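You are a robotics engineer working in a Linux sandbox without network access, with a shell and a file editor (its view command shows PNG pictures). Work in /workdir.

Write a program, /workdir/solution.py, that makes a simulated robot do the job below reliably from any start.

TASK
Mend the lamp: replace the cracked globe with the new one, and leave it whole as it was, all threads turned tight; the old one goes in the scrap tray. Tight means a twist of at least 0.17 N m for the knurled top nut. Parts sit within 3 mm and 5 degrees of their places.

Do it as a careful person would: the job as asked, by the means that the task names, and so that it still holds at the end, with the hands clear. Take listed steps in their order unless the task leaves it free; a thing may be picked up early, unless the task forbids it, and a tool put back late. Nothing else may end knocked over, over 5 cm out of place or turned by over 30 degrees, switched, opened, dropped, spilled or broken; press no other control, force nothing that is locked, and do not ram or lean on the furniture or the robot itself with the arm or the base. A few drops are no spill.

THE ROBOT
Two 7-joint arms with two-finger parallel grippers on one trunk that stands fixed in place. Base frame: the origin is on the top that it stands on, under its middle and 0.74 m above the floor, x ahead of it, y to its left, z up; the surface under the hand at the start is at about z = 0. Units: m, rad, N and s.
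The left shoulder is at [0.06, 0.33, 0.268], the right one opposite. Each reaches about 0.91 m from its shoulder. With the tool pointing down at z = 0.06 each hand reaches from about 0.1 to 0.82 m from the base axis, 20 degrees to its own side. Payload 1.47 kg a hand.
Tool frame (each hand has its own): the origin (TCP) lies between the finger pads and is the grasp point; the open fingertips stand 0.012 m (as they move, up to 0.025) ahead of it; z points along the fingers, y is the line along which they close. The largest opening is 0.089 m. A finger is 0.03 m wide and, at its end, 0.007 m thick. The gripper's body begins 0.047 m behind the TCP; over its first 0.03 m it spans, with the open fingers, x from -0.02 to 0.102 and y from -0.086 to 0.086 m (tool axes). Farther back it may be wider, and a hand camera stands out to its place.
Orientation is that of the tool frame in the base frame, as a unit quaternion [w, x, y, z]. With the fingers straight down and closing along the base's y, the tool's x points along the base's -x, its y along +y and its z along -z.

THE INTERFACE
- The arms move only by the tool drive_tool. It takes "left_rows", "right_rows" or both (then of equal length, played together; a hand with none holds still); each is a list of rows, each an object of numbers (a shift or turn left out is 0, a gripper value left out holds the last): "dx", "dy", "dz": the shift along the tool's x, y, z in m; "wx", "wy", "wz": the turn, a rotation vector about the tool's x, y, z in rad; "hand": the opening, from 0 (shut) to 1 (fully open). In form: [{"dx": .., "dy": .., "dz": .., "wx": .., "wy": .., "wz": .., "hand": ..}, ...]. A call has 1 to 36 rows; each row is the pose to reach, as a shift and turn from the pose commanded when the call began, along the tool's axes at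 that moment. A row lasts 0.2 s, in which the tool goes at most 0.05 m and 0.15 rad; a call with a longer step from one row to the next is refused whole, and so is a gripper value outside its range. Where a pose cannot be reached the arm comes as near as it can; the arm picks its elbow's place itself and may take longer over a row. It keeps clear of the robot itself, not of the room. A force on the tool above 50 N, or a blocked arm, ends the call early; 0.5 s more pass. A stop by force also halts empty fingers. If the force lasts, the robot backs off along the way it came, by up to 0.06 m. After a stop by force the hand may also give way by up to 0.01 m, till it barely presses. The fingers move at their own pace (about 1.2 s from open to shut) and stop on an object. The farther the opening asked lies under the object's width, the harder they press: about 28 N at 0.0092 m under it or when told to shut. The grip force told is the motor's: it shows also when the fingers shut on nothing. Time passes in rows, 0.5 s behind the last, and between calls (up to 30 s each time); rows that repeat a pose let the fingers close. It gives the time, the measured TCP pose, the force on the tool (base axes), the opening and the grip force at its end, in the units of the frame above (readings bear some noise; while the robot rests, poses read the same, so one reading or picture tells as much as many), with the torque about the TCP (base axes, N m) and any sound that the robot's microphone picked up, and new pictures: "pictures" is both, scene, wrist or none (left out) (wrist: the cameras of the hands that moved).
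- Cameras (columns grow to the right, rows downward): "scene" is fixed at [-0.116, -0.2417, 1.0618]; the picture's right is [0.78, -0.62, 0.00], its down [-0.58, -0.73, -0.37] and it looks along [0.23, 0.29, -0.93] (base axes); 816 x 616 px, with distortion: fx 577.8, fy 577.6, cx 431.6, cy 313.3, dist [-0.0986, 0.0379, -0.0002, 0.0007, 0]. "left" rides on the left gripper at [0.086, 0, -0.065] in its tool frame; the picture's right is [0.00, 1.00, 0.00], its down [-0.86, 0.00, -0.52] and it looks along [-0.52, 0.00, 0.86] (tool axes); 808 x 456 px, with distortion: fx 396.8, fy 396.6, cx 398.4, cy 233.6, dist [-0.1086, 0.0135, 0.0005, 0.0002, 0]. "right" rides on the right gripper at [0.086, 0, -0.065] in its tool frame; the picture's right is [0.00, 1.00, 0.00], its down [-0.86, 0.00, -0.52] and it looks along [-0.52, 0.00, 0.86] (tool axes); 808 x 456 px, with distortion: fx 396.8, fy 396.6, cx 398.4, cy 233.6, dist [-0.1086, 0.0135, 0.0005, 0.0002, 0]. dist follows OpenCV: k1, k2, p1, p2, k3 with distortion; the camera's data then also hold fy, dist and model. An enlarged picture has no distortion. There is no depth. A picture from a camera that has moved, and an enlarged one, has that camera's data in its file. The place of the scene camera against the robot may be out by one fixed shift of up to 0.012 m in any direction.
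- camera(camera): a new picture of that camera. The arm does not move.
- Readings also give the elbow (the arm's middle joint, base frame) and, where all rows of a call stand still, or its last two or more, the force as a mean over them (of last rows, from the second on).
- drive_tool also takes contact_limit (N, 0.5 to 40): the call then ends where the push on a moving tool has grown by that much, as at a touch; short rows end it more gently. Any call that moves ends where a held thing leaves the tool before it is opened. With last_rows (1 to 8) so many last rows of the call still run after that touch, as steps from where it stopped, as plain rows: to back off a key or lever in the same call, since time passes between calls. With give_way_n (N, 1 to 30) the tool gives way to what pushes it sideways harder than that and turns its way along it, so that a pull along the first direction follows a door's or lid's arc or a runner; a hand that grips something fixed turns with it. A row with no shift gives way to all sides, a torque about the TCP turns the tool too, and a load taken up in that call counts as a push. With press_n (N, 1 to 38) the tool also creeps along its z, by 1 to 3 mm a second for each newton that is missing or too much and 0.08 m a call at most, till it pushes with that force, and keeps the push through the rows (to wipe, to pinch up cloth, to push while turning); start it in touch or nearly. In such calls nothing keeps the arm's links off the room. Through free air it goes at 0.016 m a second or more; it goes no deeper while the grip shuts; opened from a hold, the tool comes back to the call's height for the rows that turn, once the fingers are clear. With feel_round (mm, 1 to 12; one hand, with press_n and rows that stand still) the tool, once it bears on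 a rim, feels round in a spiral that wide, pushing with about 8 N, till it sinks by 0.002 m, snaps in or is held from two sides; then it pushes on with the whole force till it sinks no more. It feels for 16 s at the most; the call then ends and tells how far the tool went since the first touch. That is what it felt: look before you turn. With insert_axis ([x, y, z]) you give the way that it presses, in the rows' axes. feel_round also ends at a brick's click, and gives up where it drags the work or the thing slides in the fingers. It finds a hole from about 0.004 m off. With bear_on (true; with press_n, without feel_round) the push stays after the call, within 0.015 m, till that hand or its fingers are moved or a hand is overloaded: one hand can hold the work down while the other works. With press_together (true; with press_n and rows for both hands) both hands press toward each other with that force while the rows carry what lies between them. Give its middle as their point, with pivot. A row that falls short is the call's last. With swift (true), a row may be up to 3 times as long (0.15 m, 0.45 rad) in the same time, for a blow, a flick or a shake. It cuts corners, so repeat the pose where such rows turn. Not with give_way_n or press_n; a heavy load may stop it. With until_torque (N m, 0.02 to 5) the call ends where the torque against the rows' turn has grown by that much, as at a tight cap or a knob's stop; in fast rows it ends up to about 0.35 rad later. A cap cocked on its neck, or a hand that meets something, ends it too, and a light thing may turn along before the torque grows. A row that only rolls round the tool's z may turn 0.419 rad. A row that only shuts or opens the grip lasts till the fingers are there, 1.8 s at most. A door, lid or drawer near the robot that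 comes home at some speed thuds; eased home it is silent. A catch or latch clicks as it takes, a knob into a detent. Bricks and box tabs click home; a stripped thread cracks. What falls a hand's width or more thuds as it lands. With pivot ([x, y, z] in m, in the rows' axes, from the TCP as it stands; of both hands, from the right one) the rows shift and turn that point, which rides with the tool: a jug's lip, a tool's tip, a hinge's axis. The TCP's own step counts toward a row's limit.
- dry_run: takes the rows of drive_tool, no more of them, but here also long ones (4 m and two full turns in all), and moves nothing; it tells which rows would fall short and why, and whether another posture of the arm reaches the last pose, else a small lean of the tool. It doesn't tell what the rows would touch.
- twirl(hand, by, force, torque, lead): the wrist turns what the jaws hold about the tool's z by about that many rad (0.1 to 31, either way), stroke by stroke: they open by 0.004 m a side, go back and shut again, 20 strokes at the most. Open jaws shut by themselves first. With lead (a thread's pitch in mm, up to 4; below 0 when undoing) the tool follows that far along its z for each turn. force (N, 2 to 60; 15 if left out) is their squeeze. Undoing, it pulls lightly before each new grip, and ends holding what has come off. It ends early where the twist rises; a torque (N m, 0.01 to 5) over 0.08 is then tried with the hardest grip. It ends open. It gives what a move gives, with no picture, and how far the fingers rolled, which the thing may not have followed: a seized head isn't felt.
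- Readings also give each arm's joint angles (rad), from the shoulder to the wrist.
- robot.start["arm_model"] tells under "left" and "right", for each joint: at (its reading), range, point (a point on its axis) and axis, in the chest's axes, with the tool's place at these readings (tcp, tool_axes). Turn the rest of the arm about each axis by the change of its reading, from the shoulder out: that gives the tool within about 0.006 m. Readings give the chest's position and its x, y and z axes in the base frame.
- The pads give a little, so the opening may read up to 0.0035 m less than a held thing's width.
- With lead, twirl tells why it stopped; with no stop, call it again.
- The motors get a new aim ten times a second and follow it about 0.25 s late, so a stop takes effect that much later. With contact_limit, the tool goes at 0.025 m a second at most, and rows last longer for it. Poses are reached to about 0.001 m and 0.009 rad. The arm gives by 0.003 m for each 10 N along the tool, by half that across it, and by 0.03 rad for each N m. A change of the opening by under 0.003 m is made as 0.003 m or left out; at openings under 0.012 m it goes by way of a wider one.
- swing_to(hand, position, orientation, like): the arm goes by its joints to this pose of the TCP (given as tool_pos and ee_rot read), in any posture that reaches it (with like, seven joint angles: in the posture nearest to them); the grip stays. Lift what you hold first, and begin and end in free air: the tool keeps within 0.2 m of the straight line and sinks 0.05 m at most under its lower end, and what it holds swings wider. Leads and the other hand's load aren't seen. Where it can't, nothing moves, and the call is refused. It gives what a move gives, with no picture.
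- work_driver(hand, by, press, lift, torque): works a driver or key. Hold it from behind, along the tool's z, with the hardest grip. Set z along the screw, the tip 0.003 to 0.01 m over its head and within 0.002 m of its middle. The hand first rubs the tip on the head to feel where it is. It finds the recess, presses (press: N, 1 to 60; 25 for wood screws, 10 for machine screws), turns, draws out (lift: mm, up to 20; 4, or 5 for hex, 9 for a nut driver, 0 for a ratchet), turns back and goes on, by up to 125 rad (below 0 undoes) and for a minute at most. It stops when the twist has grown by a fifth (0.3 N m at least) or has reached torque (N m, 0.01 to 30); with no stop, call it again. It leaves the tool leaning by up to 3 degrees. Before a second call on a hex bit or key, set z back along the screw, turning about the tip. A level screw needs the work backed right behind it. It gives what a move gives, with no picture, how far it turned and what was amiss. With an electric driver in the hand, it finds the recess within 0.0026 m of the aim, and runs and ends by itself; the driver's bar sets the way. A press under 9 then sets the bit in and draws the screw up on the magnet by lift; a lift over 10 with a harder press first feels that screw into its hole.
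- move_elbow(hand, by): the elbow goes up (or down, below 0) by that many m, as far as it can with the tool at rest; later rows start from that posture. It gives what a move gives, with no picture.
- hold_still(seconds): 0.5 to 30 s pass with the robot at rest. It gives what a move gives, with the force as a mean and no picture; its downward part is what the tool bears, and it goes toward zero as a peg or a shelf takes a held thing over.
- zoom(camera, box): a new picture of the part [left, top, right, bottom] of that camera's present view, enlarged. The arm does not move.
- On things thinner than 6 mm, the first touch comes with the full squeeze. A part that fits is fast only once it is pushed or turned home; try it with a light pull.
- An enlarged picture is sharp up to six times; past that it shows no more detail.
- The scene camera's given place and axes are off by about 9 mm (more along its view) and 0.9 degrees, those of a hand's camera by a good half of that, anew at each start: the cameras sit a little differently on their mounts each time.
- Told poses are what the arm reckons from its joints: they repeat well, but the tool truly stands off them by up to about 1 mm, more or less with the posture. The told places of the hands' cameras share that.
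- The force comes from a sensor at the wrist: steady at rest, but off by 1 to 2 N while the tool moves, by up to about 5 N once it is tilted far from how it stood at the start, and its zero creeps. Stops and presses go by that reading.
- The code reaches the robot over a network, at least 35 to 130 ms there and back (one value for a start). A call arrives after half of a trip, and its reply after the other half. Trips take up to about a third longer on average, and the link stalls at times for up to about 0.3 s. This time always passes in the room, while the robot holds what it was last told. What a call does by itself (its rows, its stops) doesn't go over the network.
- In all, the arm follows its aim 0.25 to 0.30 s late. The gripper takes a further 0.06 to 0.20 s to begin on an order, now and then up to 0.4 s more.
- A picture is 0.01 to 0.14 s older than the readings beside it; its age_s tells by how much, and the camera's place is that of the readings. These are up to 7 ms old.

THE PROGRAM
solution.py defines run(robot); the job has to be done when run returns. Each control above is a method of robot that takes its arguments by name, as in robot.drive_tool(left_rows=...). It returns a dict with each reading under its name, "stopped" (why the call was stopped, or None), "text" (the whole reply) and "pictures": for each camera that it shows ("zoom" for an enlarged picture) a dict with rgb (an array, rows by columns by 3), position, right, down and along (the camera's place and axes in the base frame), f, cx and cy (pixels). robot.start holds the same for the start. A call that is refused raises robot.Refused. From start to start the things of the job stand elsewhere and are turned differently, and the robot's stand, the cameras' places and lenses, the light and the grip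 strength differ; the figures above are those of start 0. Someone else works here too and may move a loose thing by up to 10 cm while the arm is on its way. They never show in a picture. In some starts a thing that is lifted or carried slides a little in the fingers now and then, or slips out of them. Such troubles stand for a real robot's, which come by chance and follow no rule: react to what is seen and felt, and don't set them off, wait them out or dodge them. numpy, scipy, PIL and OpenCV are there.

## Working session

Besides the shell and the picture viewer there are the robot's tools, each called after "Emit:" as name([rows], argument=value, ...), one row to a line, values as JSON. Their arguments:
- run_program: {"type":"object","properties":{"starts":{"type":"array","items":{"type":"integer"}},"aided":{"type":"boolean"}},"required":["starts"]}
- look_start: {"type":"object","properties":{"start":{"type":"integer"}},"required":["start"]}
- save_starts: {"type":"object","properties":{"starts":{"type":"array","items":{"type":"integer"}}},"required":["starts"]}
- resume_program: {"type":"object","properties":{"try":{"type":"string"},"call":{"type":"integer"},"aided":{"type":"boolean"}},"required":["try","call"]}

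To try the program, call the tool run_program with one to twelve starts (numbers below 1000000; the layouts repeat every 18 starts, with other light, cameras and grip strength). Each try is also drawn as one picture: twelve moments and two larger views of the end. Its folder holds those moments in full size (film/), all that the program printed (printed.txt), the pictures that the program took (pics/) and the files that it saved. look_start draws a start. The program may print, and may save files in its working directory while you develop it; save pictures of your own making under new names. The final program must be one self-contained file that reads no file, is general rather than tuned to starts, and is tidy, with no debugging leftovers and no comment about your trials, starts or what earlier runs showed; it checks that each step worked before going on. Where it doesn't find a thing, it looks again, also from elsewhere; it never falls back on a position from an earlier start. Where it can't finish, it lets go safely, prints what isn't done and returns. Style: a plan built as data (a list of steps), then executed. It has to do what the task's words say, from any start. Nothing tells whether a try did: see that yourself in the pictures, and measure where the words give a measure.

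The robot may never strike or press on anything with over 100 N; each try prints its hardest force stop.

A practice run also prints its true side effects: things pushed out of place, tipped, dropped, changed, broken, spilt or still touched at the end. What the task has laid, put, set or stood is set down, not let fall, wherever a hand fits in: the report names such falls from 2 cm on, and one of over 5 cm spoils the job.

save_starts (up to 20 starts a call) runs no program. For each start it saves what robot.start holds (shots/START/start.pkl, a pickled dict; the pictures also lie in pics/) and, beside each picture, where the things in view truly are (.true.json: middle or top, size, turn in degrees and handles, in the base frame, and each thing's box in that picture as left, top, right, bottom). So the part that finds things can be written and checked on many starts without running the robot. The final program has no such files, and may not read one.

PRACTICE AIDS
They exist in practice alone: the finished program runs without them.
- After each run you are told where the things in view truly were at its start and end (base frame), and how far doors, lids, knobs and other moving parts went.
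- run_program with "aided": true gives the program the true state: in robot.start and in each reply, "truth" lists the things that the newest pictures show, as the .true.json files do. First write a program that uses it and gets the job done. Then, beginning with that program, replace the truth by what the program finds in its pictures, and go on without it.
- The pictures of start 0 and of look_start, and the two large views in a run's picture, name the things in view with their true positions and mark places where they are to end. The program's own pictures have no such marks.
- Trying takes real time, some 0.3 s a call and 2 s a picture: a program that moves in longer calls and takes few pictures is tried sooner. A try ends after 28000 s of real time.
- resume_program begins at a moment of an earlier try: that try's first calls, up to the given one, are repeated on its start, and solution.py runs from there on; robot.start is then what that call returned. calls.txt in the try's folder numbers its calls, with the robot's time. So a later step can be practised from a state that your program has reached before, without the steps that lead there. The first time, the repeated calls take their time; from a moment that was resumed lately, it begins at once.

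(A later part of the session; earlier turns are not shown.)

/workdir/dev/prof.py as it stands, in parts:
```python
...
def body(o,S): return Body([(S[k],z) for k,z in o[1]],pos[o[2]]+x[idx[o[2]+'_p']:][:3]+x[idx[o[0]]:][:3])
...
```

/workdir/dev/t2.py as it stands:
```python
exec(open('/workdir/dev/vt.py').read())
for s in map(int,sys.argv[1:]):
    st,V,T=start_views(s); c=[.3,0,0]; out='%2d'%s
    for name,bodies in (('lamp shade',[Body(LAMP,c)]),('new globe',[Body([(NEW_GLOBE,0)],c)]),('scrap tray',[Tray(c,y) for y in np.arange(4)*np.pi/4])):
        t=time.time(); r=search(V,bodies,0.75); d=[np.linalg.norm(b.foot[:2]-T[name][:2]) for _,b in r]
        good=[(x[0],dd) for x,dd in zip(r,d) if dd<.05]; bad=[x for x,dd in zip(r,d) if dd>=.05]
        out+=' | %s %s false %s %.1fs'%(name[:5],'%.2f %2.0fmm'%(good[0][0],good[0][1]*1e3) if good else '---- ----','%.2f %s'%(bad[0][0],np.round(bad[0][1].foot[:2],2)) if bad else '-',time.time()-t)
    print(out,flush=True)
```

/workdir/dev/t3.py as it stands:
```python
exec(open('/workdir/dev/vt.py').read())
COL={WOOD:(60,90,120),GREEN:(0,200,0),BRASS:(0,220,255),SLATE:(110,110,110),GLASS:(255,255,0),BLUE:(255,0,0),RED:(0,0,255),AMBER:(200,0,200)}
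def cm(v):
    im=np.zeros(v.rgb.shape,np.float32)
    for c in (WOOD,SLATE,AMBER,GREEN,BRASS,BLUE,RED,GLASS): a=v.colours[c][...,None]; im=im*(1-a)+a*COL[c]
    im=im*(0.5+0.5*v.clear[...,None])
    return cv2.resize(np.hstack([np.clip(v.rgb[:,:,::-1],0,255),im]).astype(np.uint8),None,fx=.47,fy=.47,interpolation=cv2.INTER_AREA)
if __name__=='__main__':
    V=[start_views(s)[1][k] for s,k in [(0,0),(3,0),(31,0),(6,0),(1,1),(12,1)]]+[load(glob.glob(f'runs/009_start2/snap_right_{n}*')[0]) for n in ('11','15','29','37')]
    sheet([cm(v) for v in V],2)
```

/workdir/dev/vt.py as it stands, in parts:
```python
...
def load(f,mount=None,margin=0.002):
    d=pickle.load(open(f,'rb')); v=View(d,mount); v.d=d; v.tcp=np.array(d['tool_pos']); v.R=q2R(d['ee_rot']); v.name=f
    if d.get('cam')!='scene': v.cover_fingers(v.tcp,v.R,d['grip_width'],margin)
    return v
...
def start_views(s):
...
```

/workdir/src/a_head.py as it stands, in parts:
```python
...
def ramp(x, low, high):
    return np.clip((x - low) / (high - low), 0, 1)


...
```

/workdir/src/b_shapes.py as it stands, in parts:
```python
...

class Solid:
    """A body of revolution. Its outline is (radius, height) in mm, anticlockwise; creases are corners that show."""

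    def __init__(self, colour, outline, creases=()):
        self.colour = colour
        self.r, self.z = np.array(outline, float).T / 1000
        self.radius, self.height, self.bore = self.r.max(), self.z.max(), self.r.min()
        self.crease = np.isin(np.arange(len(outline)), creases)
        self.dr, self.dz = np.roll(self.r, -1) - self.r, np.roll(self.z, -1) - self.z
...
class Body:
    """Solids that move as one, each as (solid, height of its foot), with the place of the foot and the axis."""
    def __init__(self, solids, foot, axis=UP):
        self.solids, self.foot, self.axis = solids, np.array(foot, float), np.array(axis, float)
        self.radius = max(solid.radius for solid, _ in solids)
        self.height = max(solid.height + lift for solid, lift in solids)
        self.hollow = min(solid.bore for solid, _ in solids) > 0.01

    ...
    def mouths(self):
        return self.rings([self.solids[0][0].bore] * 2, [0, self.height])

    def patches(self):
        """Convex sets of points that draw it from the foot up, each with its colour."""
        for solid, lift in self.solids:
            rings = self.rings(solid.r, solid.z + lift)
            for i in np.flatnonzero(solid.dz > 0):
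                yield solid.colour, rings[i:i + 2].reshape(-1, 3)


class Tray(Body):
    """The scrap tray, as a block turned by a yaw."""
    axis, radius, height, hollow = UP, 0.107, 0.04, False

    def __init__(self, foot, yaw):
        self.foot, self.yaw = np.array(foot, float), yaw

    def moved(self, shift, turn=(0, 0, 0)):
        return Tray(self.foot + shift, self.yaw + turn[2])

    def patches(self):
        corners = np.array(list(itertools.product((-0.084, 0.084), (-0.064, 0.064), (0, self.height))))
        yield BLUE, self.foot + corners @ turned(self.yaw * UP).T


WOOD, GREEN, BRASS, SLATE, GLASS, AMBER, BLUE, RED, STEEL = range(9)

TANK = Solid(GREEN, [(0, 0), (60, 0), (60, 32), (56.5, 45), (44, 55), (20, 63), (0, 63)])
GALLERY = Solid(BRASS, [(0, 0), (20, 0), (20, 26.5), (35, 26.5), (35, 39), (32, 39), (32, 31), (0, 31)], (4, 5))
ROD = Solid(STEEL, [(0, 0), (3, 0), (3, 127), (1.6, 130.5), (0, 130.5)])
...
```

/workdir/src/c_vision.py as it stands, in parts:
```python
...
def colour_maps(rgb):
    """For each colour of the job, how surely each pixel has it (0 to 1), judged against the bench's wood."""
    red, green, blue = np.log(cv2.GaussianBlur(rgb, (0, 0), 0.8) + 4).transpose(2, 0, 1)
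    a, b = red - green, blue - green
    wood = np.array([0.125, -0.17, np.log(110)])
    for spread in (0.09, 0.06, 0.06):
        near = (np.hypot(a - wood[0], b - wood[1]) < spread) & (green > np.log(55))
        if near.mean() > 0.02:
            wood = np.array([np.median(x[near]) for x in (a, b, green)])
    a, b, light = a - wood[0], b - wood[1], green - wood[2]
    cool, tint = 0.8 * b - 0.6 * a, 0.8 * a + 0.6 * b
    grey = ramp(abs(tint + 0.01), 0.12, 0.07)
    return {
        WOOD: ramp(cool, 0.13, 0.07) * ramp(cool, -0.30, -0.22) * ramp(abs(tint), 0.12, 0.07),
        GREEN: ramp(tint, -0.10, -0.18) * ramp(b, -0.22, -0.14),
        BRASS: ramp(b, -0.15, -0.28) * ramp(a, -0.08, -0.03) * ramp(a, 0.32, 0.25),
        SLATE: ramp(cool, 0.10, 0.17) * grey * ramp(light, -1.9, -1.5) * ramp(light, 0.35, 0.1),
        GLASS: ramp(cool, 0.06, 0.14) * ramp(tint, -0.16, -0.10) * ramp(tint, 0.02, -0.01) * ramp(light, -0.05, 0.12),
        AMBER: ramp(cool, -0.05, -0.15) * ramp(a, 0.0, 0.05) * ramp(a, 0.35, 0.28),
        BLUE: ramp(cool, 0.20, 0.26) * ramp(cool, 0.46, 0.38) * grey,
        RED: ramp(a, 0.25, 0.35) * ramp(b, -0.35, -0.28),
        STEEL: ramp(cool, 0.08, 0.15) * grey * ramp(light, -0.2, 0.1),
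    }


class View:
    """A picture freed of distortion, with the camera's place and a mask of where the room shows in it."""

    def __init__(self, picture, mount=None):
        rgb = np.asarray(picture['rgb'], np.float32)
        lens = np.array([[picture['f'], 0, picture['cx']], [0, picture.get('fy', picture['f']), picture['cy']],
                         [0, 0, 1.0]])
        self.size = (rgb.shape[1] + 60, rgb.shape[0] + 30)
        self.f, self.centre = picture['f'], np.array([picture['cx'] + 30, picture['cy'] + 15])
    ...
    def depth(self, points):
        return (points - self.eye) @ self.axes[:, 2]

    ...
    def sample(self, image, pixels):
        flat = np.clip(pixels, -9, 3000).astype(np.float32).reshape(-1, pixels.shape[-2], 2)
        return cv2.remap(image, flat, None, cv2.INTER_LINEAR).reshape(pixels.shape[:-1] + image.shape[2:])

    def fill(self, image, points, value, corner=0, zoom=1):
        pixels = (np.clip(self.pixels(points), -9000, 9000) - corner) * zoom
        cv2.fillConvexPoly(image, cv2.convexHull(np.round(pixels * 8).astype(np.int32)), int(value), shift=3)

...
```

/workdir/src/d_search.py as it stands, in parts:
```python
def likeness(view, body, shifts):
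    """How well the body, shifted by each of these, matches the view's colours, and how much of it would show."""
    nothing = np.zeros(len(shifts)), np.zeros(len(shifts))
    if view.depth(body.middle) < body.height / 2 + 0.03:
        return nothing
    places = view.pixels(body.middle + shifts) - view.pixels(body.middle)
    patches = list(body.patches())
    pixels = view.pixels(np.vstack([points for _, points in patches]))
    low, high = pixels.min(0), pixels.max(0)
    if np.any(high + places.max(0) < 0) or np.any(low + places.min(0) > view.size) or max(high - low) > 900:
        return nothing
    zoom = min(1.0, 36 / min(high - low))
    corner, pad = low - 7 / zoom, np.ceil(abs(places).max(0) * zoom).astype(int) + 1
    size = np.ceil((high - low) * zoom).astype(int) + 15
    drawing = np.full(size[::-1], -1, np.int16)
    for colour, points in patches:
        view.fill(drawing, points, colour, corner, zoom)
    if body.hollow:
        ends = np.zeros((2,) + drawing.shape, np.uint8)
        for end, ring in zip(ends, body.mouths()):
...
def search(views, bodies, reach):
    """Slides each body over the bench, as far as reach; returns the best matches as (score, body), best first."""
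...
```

View /workdir/dev/m.png

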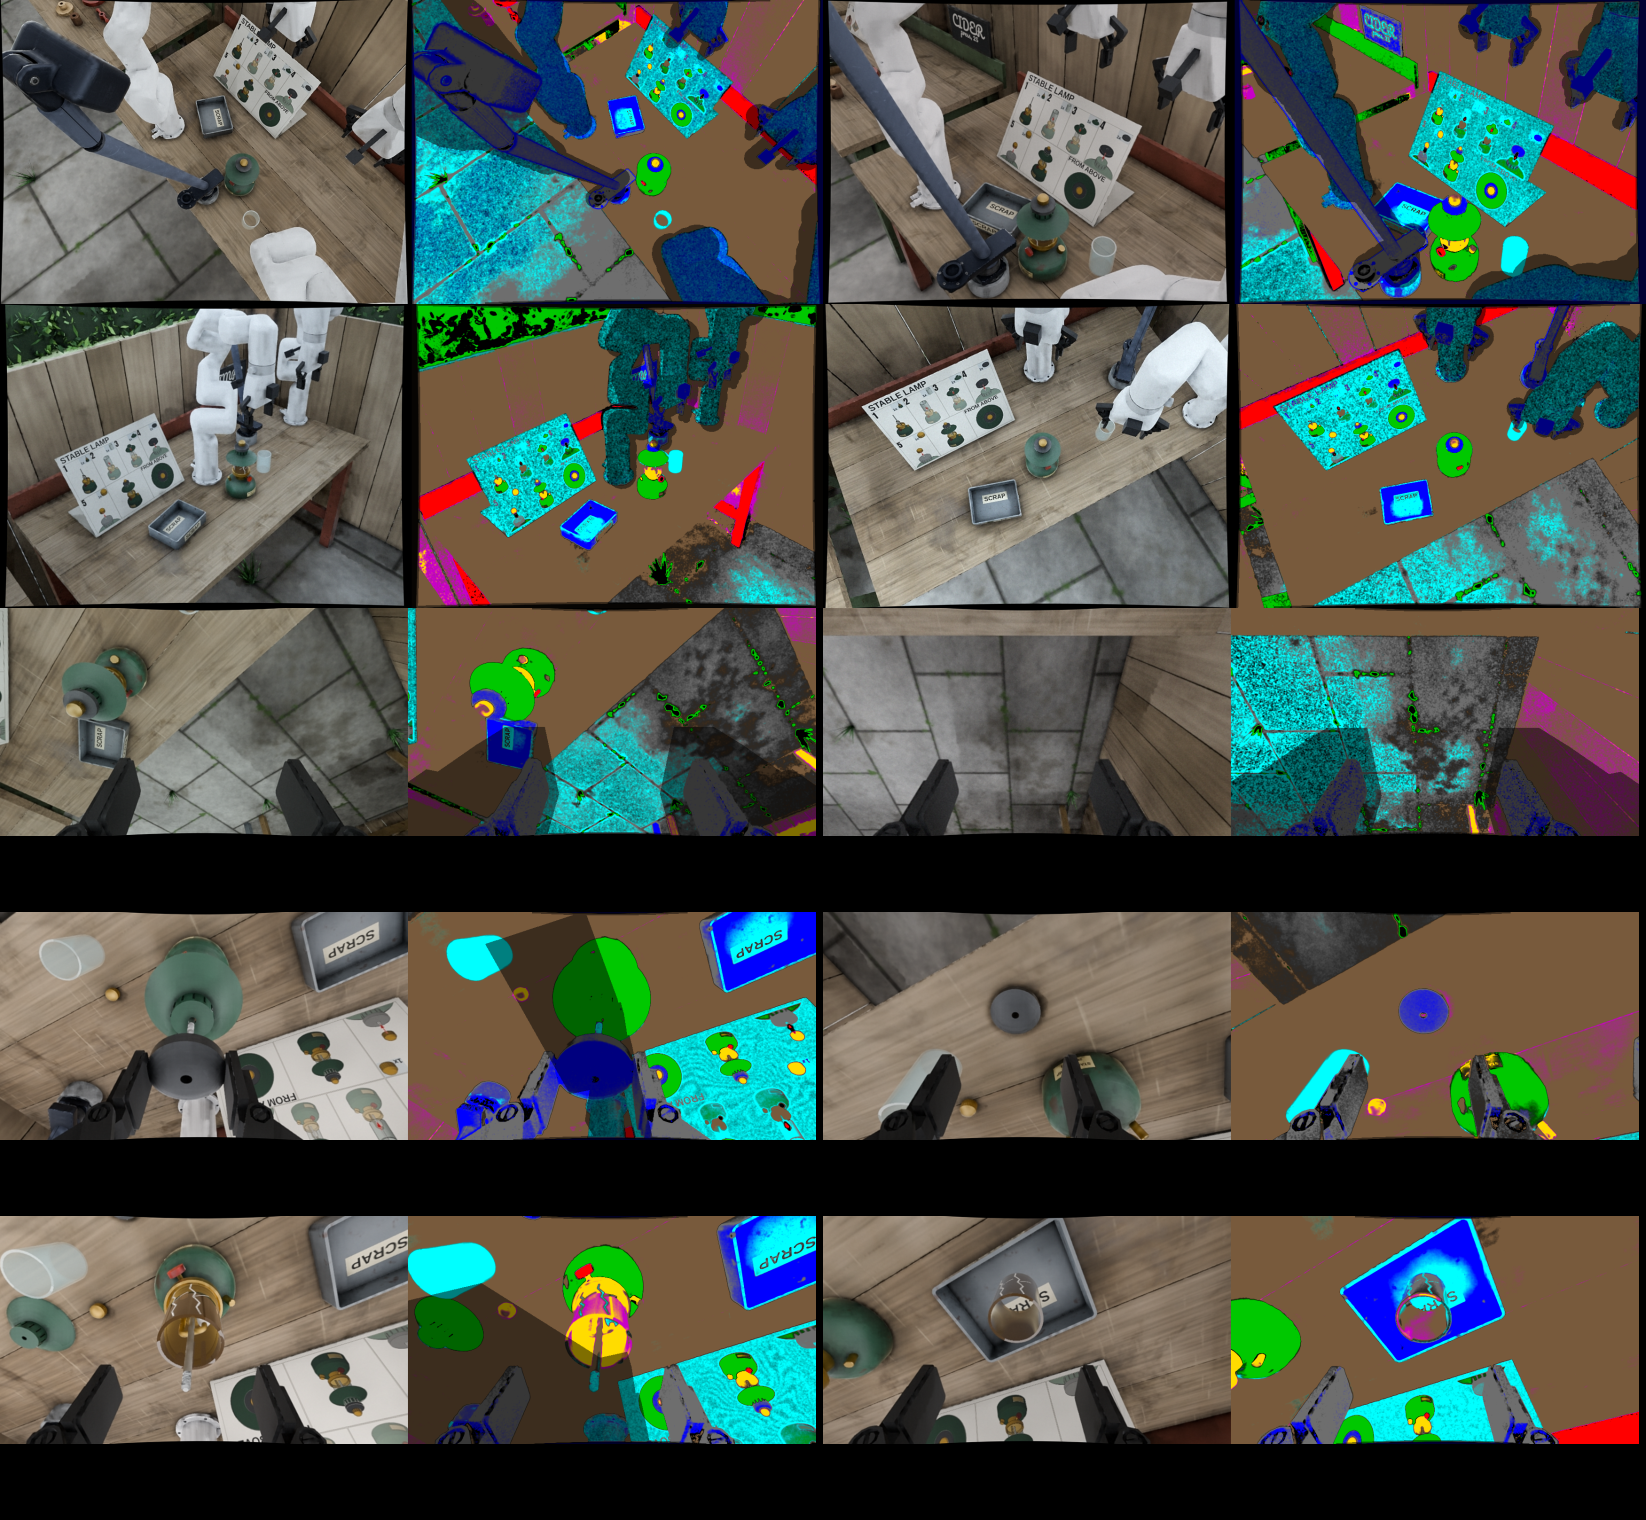

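```bash
cd /workdir; cat > dev/t4.py <<'E'
exec(open('/workdir/dev/vt.py').read())
def feats(rgb):
    red, green, blue = np.log(cv2.GaussianBlur(rgb, (0, 0), 0.8) + 4).transpose(2, 0, 1)
    a, b = red - green, blue - green
    wood = np.array([0.125, -0.17, np.log(110)])
    for spread in (0.09, 0.06, 0.06):
        near = (np.hypot(a - wood[0], b - wood[1]) < spread) & (green > np.log(55))
        if near.mean() > 0.02: wood = np.array([np.median(x[near]) for x in (a, b, green)])
    a, b, light = a - wood[0], b - wood[1], green - wood[2]
    return np.stack([0.8 * b - 0.6 * a, 0.8 * a + 0.6 * b,light],-1)
D={}
def grab(v,body,F):
    lab=np.full(v.clear.shape,-1,np.int16)
    for c,p in body.patches(): v.fill(lab,p,c)
    if body.hollow:
        e=np.zeros((2,)+lab.shape,np.uint8)
        for x,r in zip(e,body.mouths()): v.fill(x,r,1)
        lab[e.all(0)]=-1
    for c in set(np.unique(lab))-{-1}:
        m=cv2.erode((lab==c).astype(np.uint8),np.ones((3,3)))&v.clear
        x=F[m>0]
        if len(x)>30: D.setdefault(c if c!=BRASS or len(body.solids)<3 else c,[]).append(x[np.random.randint(len(x),size=300)])
for s in range(36):
    st,V,T=start_views(s)
    for v in V:
        F=feats(v.rgb)
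        for name,b in (('lamp shade',Body([(SHADE,.157),(COWL,.2),(NUT,.214)],T['lamp shade']*[1,1,0])),('new globe',Body([(NEW_GLOBE,0)],T['new globe']*[1,1,0])),('scrap tray',None)):
            bs=[b] if b else [Tray(T[name]*[1,1,0],y) for y in np.arange(12)*np.pi/12]
            r=search([v],bs,0.03)
            if r and r[0][0]>0.4:
                b=r[0][1]
                if name!='scrap tray': b=fit([v],b,[.01,.01,.01,0,0,0],reaches=(4,2,1.5))[0]
                grab(v,b,F)
        x=F[v.clear>0]; D.setdefault(-1,[]).append(x[np.random.randint(len(x),size=3000)])
pickle.dump(D,open('dev/cols.pkl','wb'))
E
python3 dev/t4.py; cat > dev/t5.py <<'E'
import pickle,numpy as np,cv2
D=pickle.load(open('dev/cols.pkl','rb')); N={-1:'all',1:'green',2:'brass',3:'slate',4:'glass',6:'blue'}
rows=[]
for c,n in N.items():
    x=np.vstack(D[c]); print(n,len(D[c]),[np.round(np.percentile(x[:,i],[2,10,50,90,98]),3).tolist() for i in range(3)])
    med=np.array([np.median(y,0) for y in D[c]]); print('    medians',[np.round(np.percentile(med[:,i],[0,5,50,95,100]),3).tolist() for i in range(3)])
    P=[]
    for j,(lo,hi) in ((1,(-.5,.25)),(2,(-1.8,1.0))):
        H=np.histogram2d(x[:,j],x[:,0],bins=[np.linspace(lo,hi,151),np.linspace(-.7,.6,261)])[0]
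        im=cv2.applyColorMap((np.log1p(H)/np.log1p(H.max())*255).astype(np.uint8),cv2.COLORMAP_JET); im=cv2.resize(im,None,fx=2,fy=2,interpolation=0)
        for v in np.arange(-.6,.6,.1): u=int((v+.7)*400); cv2.line(im,(u,0),(u,300),(255,255,255) if abs(v)<.01 else (120,120,120)); cv2.putText(im,'%.1f'%v,(u,296),0,.35,(255,255,255))
        for v in (np.arange(-.4,.3,.1) if j==1 else np.arange(-1.5,1,.5)): u=int((v-lo)/(hi-lo)*300); cv2.line(im,(0,u),(520,u),(120,120,120)); cv2.putText(im,'%.1f'%v,(0,u),0,.35,(255,255,255))
        cv2.putText(im,n,(30,20),0,.7,(255,255,255),2); P.append(im)
    rows.append(np.vstack(P))
cv2.imwrite('dev/m.png',np.vstack([np.hstack(rows[:3]),np.hstack(rows[3:])]))
E
python3 dev/t5.py
```

```text
all 108 [[-0.303, -0.044, 0.031, 0.2, 0.288], [-0.321, -0.025, -0.002, 0.012, 0.222], [-1.195, -0.604, -0.016, 0.345, 0.545]]
    medians [[0.001, 0.008, 0.03, 0.145, 0.189], [-0.007, -0.005, -0.002, 0.001, 0.002], [-0.12, -0.094, -0.023, 0.049, 0.119]]
green 77 [[0.23, 0.261, 0.291, 0.318, 0.343], [-0.556, -0.376, -0.29, -0.232, -0.193], [-0.957, -0.356, -0.109, 0.028, 0.101]]
    medians [[0.256, 0.263, 0.294, 0.312, 0.322], [-0.353, -0.331, -0.29, -0.261, -0.247], [-0.276, -0.215, -0.099, -0.011, 0.064]]
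brass 71 [[-0.885, -0.641, -0.237, -0.13, -0.066], [-0.445, -0.301, -0.125, -0.078, -0.052], [-1.085, -0.877, 0.252, 0.411, 0.481]]
    medians [[-0.585, -0.346, -0.229, -0.181, -0.153], [-0.287, -0.171, -0.12, -0.095, -0.087], [-0.951, -0.466, 0.261, 0.388, 0.428]]
slate 76 [[0.186, 0.225, 0.258, 0.281, 0.291], [-0.094, -0.042, -0.004, 0.009, 0.019], [-0.926, -0.71, -0.341, -0.147, -0.04]]
    medians [[0.226, 0.234, 0.262, 0.28, 0.288], [-0.015, -0.012, -0.005, 0.003, 0.004], [-0.528, -0.451, -0.332, -0.259, -0.16]]
glass 62 [[0.105, 0.133, 0.187, 0.227, 0.252], [-0.062, -0.052, -0.037, -0.019, -0.01], [0.179, 0.219, 0.308, 0.417, 0.486]]
    medians [[0.13, 0.144, 0.192, 0.229, 0.247], [-0.054, -0.05, -0.039, -0.02, -0.016], [0.19, 0.217, 0.3, 0.407, 0.467]]
blue 67 [[0.098, 0.153, 0.292, 0.33, 0.355], [-0.058, -0.038, -0.02, -0.005, 0.009], [-1.167, -0.773, -0.177, 0.252, 0.519]]
    medians [[0.243, 0.265, 0.294, 0.307, 0.313], [-0.028, -0.025, -0.019, -0.015, -0.013], [-0.406, -0.341, -0.191, -0.028, 0.002]]
```

View /workdir/dev/m.png

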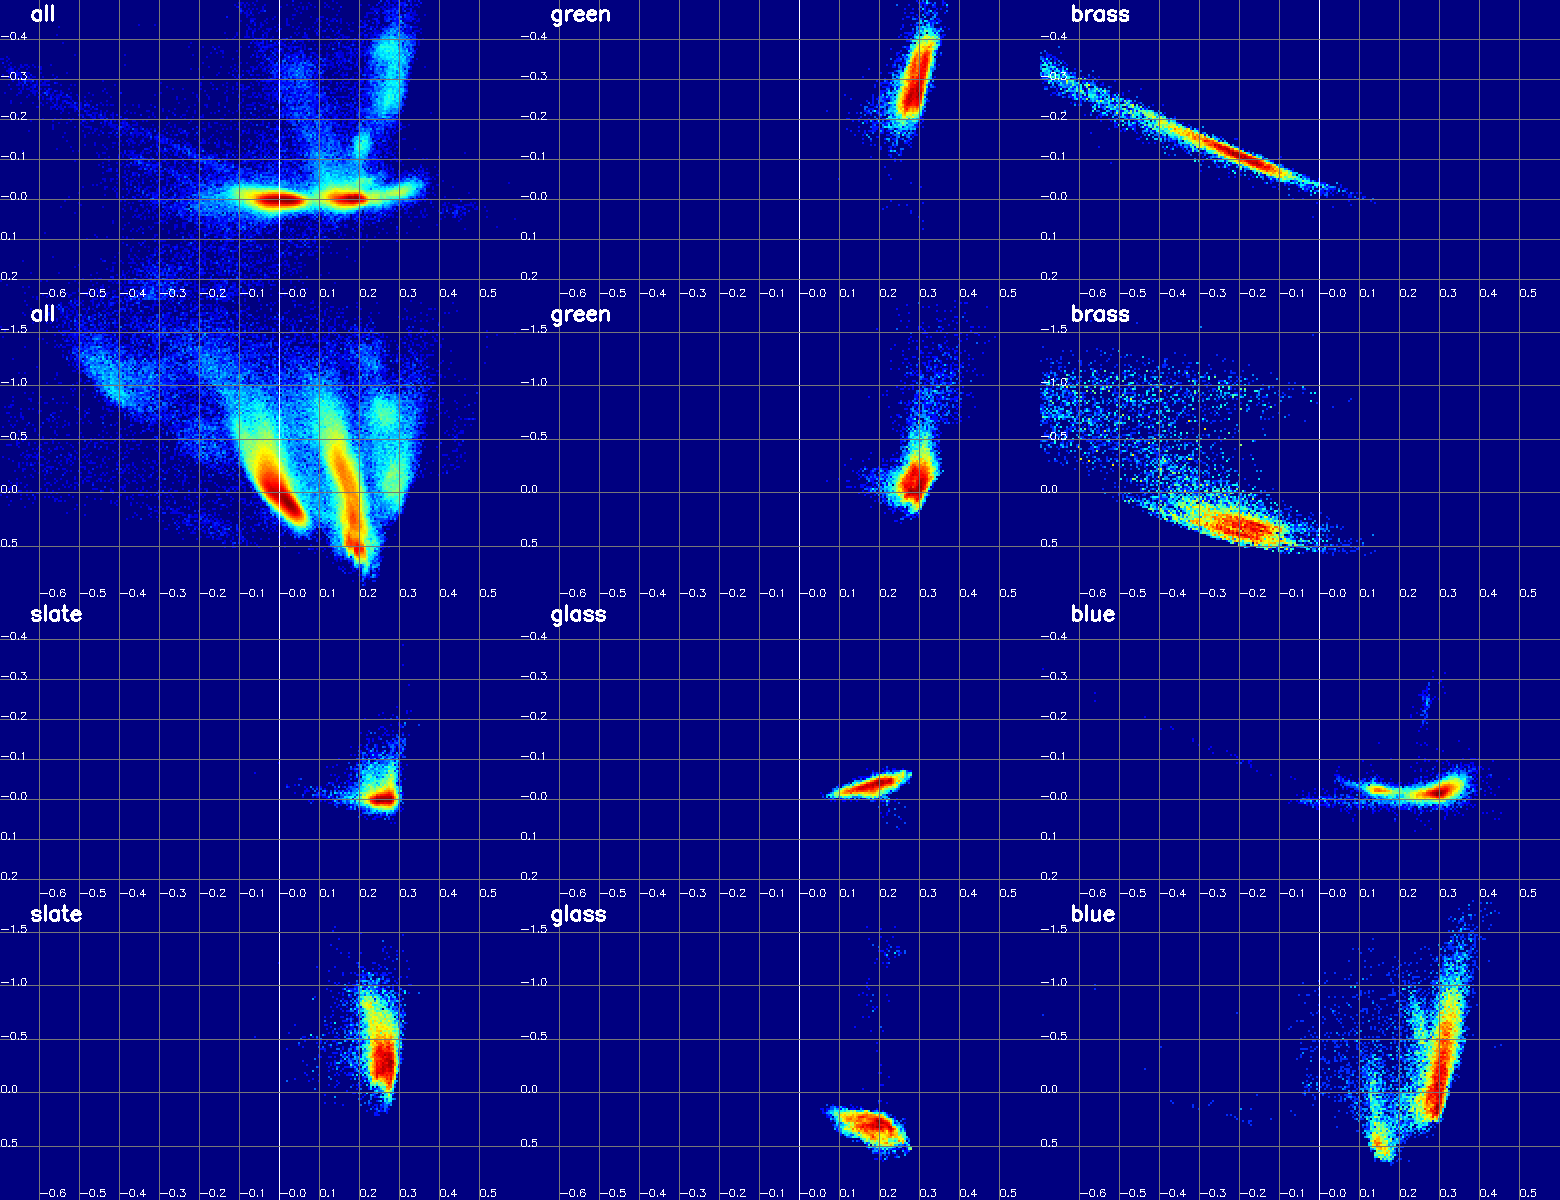

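```bash
cd /workdir; python3 - <<'E'
s=open('src/c_vision.py').read()
i=s.index("    grey = ramp"); j=s.index("class View")
s=s[:i]+'''    tint = cv2.GaussianBlur(tint.astype(np.float32), (0, 0), 0.8)
    grey = ramp(abs(tint + 0.01), 0.08, 0.04)
    maps = {
        WOOD: ramp(cool - 0.08 * light, 0.11, 0.07) * ramp(cool, -0.30, -0.20) * ramp(abs(tint), 0.06, 0.035),
        GREEN: ramp(tint, -0.10, -0.18) * ramp(cool, 0.10, 0.18),
        BRASS: ramp(tint, -0.03, -0.055) * ramp(abs(tint + 0.03 - 0.43 * cool), 0.10, 0.06) * ramp(cool, 0.05, 0.0),
        SLATE: grey * ramp(cool, 0.14, 0.20) * ramp(light, -1.9, -1.5) * ramp(light, 0.25, 0.05),
        GLASS: ramp(abs(tint + 0.2 * cool), 0.032, 0.016) * ramp(cool, 0.06, 0.11) * ramp(light, 0.06, 0.16),
        AMBER: ramp(cool, -0.04, -0.12) * ramp(light, -0.1, -0.3) * ramp(tint, 0.08, 0.04),
        BLUE: grey * ramp(cool, 0.22, 0.27) * ramp(cool, 0.46, 0.40),
        RED: ramp(tint, 0.12, 0.2),
        STEEL: grey * ramp(cool, 0.08, 0.14) * ramp(light, -0.2, 0.1),
    }
    return {colour: share.astype(np.float32) for colour, share in maps.items()}


'''+s[j:]
open('src/c_vision.py','w').write(s)
s=open('src/d_search.py').read()
i=s.index("    nothing = "); j=s.index("    zoom = min")
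s=s[:i]+'''    depth, middle, pixels = view.depth(body.middle), view.pixels(body.middle), view.pixels(body.middle + shifts)
    if depth < body.height / 2 + 0.03:
        return np.zeros((2, len(shifts)))
    span = view.f * body.radius / depth
    left, top, right, bottom = np.clip(np.r_[pixels.min(0) - span, pixels.max(0) + span], 0, 2000).astype(int)
    if view.colours[body.colour][top:bottom, left:right].sum() < 0.25 * span ** 2:
        return np.zeros(len(shifts)), view.sample(view.clear, pixels[None])[0]
    places, patches = pixels - middle, list(body.patches())
    pixels = np.clip(view.pixels(np.vstack([points for _, points in patches])), -500, 1400)
    low, high = pixels.min(0), pixels.max(0) + 1
'''+s[j:]
open('src/d_search.py','w').write(s)
s=open('src/b_shapes.py').read()
s=s.replace("        self.hollow = min","        self.colour = solids[0][0].colour\n        self.hollow = min").replace("    axis, radius, height, hollow = UP, 0.107, 0.04, False","    axis, radius, height, hollow, colour = UP, 0.107, 0.04, False, BLUE")
s=s.replace("WOOD, GREEN, BRASS, SLATE, GLASS, AMBER, BLUE, RED, STEEL = range(9)\n\n","").replace("class Solid:","WOOD, GREEN, BRASS, SLATE, GLASS, AMBER, BLUE, RED, STEEL = range(9)\n\n\nclass Solid:")
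open('src/b_shapes.py','w').write(s)
E
(python3 dev/t2.py $(seq 0 17) > dev/o1.txt &  python3 dev/t2.py $(seq 18 35) > dev/o2.txt; wait); cat dev/o1.txt dev/o2.txt; python3 dev/t3.py
```

```text
 0 | lamp  0.71 17mm false 0.30 [-0.03 -0.06] 1.2s | new g 0.58 19mm false 0.33 [0.24 0.21] 0.6s | scrap 0.54  7mm false 0.19 [ 0.12 -0.42] 3.7s
 1 | lamp  0.69 13mm false 0.15 [ 0.36 -0.5 ] 1.2s | new g 0.83  1mm false 0.19 [ 0.64 -0.32] 0.7s | scrap 0.59 30mm false 0.11 [-0.34 -0.27] 2.9s
 2 | lamp  0.67  9mm false 0.27 [ 0.24 -0.39] 1.1s | new g 0.79  6mm false 0.22 [ 0.56 -0.45] 0.7s | scrap 0.65  8mm false - 2.4s
 3 | lamp  0.64 18mm false 0.19 [0.2  0.03] 1.3s | new g 0.90 35mm false 0.19 [0.1  0.06] 0.8s | scrap 0.48 47mm false 0.17 [0.03 0.06] 2.9s
 4 | lamp  0.68  4mm false 0.12 [ 0.54 -0.26] 1.4s | new g 0.75  3mm false 0.18 [ 0.63 -0.44] 0.8s | scrap 0.60  4mm false 0.11 [0.21 0.04] 4.4s
 5 | lamp  0.36 10mm false 0.19 [ 0.51 -0.17] 1.1s | new g 0.74  8mm false 0.20 [0.24 0.15] 0.6s | scrap 0.55  8mm false 0.19 [0.26 0.09] 4.2s
 6 | lamp  0.70  9mm false 0.16 [ 0.34 -0.44] 1.3s | new g 0.79 10mm false 0.19 [ 0.2 -0. ] 1.0s | scrap 0.59 23mm false 0.11 [-0.08  0.02] 3.0s
 7 | lamp  0.64 13mm false 0.14 [ 0.54 -0.29] 1.3s | new g 0.52  5mm false 0.18 [ 0.52 -0.36] 0.6s | scrap 0.61  7mm false 0.32 [-0.44 -0.19] 3.3s
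 8 | lamp  0.70  9mm false 0.15 [ 0.41 -0.52] 1.2s | new g 0.85 19mm false 0.23 [ 0.34 -0.49] 0.9s | scrap 0.50 17mm false - 1.9s
 9 | lamp  0.68  4mm false 0.13 [0.32 0.15] 1.5s | new g 0.74  6mm false 0.25 [-0.03 -0.4 ] 1.0s | scrap 0.69 17mm false - 4.0s
10 | lamp  0.62 23mm false 0.17 [-0.03  0.02] 1.1s | new g 0.76 22mm false 0.18 [0.52 0.37] 0.9s | scrap 0.60 21mm false 0.14 [ 0.05 -0.34] 4.1s
11 | lamp  0.67  9mm false 0.12 [ 0.46 -0.46] 1.2s | new g 0.79  3mm false 0.21 [ 0.56 -0.32] 1.0s | scrap 0.49 11mm false 0.15 [-0.45 -0.21] 2.3s
12 | lamp  0.62 35mm false 0.24 [-0.03  0.3 ] 1.0s | new g 0.76 19mm false 0.26 [ 0.17 -0.08] 0.7s | scrap 0.54 14mm false 0.17 [ 0.06 -0.05] 2.5s
13 | lamp  0.58 14mm false 0.21 [-0.02 -0.5 ] 0.7s | new g 0.22  6mm false 0.15 [ 0.22 -0.63] 0.5s | scrap 0.68  8mm false 0.14 [ 0.22 -0.04] 2.7s
14 | lamp  0.58  9mm false 0.15 [ 0.39 -0.4 ] 1.3s | new g 0.74 14mm false 0.22 [ 0.62 -0.45] 0.7s | scrap 0.58 24mm false 0.22 [ 0.66 -0.56] 2.2s
15 | lamp  0.67  9mm false 0.14 [ 0.32 -0.52] 1.3s | new g 0.83  4mm false 0.21 [ 0.59 -0.38] 0.6s | scrap 0.58  6mm false 0.13 [ 0.62 -0.49] 3.6s
16 | lamp  0.67 13mm false 0.31 [0.58 0.39] 1.2s | new g 0.78 14mm false 0.53 [ 0.01 -0.16] 1.0s | scrap 0.56  4mm false 0.20 [0.14 0.26] 2.1s
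17 | lamp  0.73  7mm false 0.16 [ 0.4  -0.01] 1.1s | new g 0.77  2mm false 0.29 [0.24 0.21] 0.9s | scrap 0.72 23mm false 0.29 [0.18 0.22] 3.6s
18 | lamp  0.64 29mm false 0.17 [0.45 0.1 ] 1.3s | new g 0.72 27mm false 0.40 [0.24 0.22] 1.2s | scrap 0.52 33mm false 0.20 [ 0.82 -0.52] 3.6s
19 | lamp  0.67 17mm false 0.17 [ 0.33 -0.51] 1.5s | new g 0.81 18mm false 0.19 [ 0.64 -0.31] 0.6s | scrap 0.57 17mm false 0.14 [-0.18  0.15] 3.1s
20 | lamp  0.67 13mm false 0.16 [ 0.23 -0.42] 1.4s | new g 0.80 10mm false 0.25 [ 0.55 -0.45] 1.1s | scrap 0.64 30mm false 0.20 [-0.43 -0.27] 2.2s
21 | lamp  0.62  9mm false 0.18 [0.05 0.  ] 0.9s | new g 0.86  8mm false 0.21 [0.13 0.13] 1.2s | scrap 0.50 21mm false 0.26 [0.04 0.12] 2.7s
22 | lamp  0.58 21mm false 0.15 [ 0.48 -0.51] 1.1s | new g 0.79 37mm false 0.36 [0.21 0.06] 0.7s | scrap 0.57 17mm false 0.20 [-0.14 -0.7 ] 3.4s
23 | lamp  0.66 19mm false 0.21 [ 0.52 -0.14] 1.2s | new g 0.52 27mm false 0.39 [0.7  0.12] 1.2s | scrap 0.69 22mm false 0.28 [0.18 0.17] 2.7s
24 | lamp  0.63  4mm false 0.21 [ 0.32 -0.46] 1.2s | new g 0.58 27mm false 0.17 [ 0.63 -0.31] 0.6s | scrap 0.60  7mm false 0.16 [-0.08 -0.  ] 3.0s
25 | lamp  0.67  9mm false 0.13 [ 0.39 -0.46] 1.4s | new g 0.64 12mm false 0.18 [ 0.54 -0.36] 1.1s | scrap 0.57 15mm false 0.25 [-0.33 -0.27] 1.9s
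26 | lamp  0.69 13mm false 0.14 [ 0.39 -0.57] 1.5s | new g 0.70 12mm false 0.24 [ 0.6 -0.3] 1.0s | scrap 0.52 15mm false - 2.4s
27 | lamp  0.72  9mm false 0.21 [0.26 0.12] 0.9s | new g 0.69  7mm false 0.21 [0.44 0.02] 0.6s | scrap 0.70 13mm false 0.11 [ 1.05 -0.09] 3.1s
28 | lamp  0.66  7mm false 0.17 [0.39 0.12] 1.0s | new g 0.74  8mm false 0.23 [0.2  0.14] 0.6s | scrap 0.57 18mm false 0.39 [0.13 0.21] 3.3s
29 | lamp  0.64 17mm false 0.11 [ 0.49 -0.13] 1.2s | new g 0.74  9mm false 0.15 [ 0.58 -0.33] 0.9s | scrap 0.48 24mm false 0.23 [-0.33 -0.5 ] 2.5s
30 | lamp  0.63 33mm false 0.25 [0.05 0.08] 0.6s | new g 0.67 16mm false 0.17 [ 0.68 -0.42] 1.1s | scrap 0.57 17mm false 0.15 [ 0.01 -0.01] 1.9s
31 | lamp  0.68 20mm false 0.58 [ 0.03 -0.13] 1.3s | new g 0.81 37mm false 0.21 [ 0.2  -0.64] 0.6s | scrap 0.54  6mm false 0.22 [ 0.13 -0.53] 1.8s
32 | lamp  0.60 15mm false 0.12 [ 0.39 -0.39] 1.5s | new g 0.63  5mm false 0.19 [ 0.22 -0.14] 0.7s | scrap 0.57 18mm false - 1.6s
33 | lamp  0.65  9mm false 0.14 [ 0.31 -0.54] 1.2s | new g 0.70 17mm false 0.23 [0.18 0.02] 0.7s | scrap 0.61  6mm false 0.14 [-0.18  0.24] 2.9s
34 | lamp  0.68  5mm false 0.16 [0.41 0.08] 0.9s | new g 0.71  6mm false 0.35 [0.21 0.23] 1.0s | scrap 0.57  4mm false 0.24 [0.15 0.33] 3.8s
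35 | lamp  0.48 25mm false 0.15 [ 0.4  -0.02] 1.2s | new g 0.84 16mm false 0.41 [0.2  0.21] 1.0s | scrap 0.66 13mm false 0.21 [0.17 0.2 ] 3.9s
```

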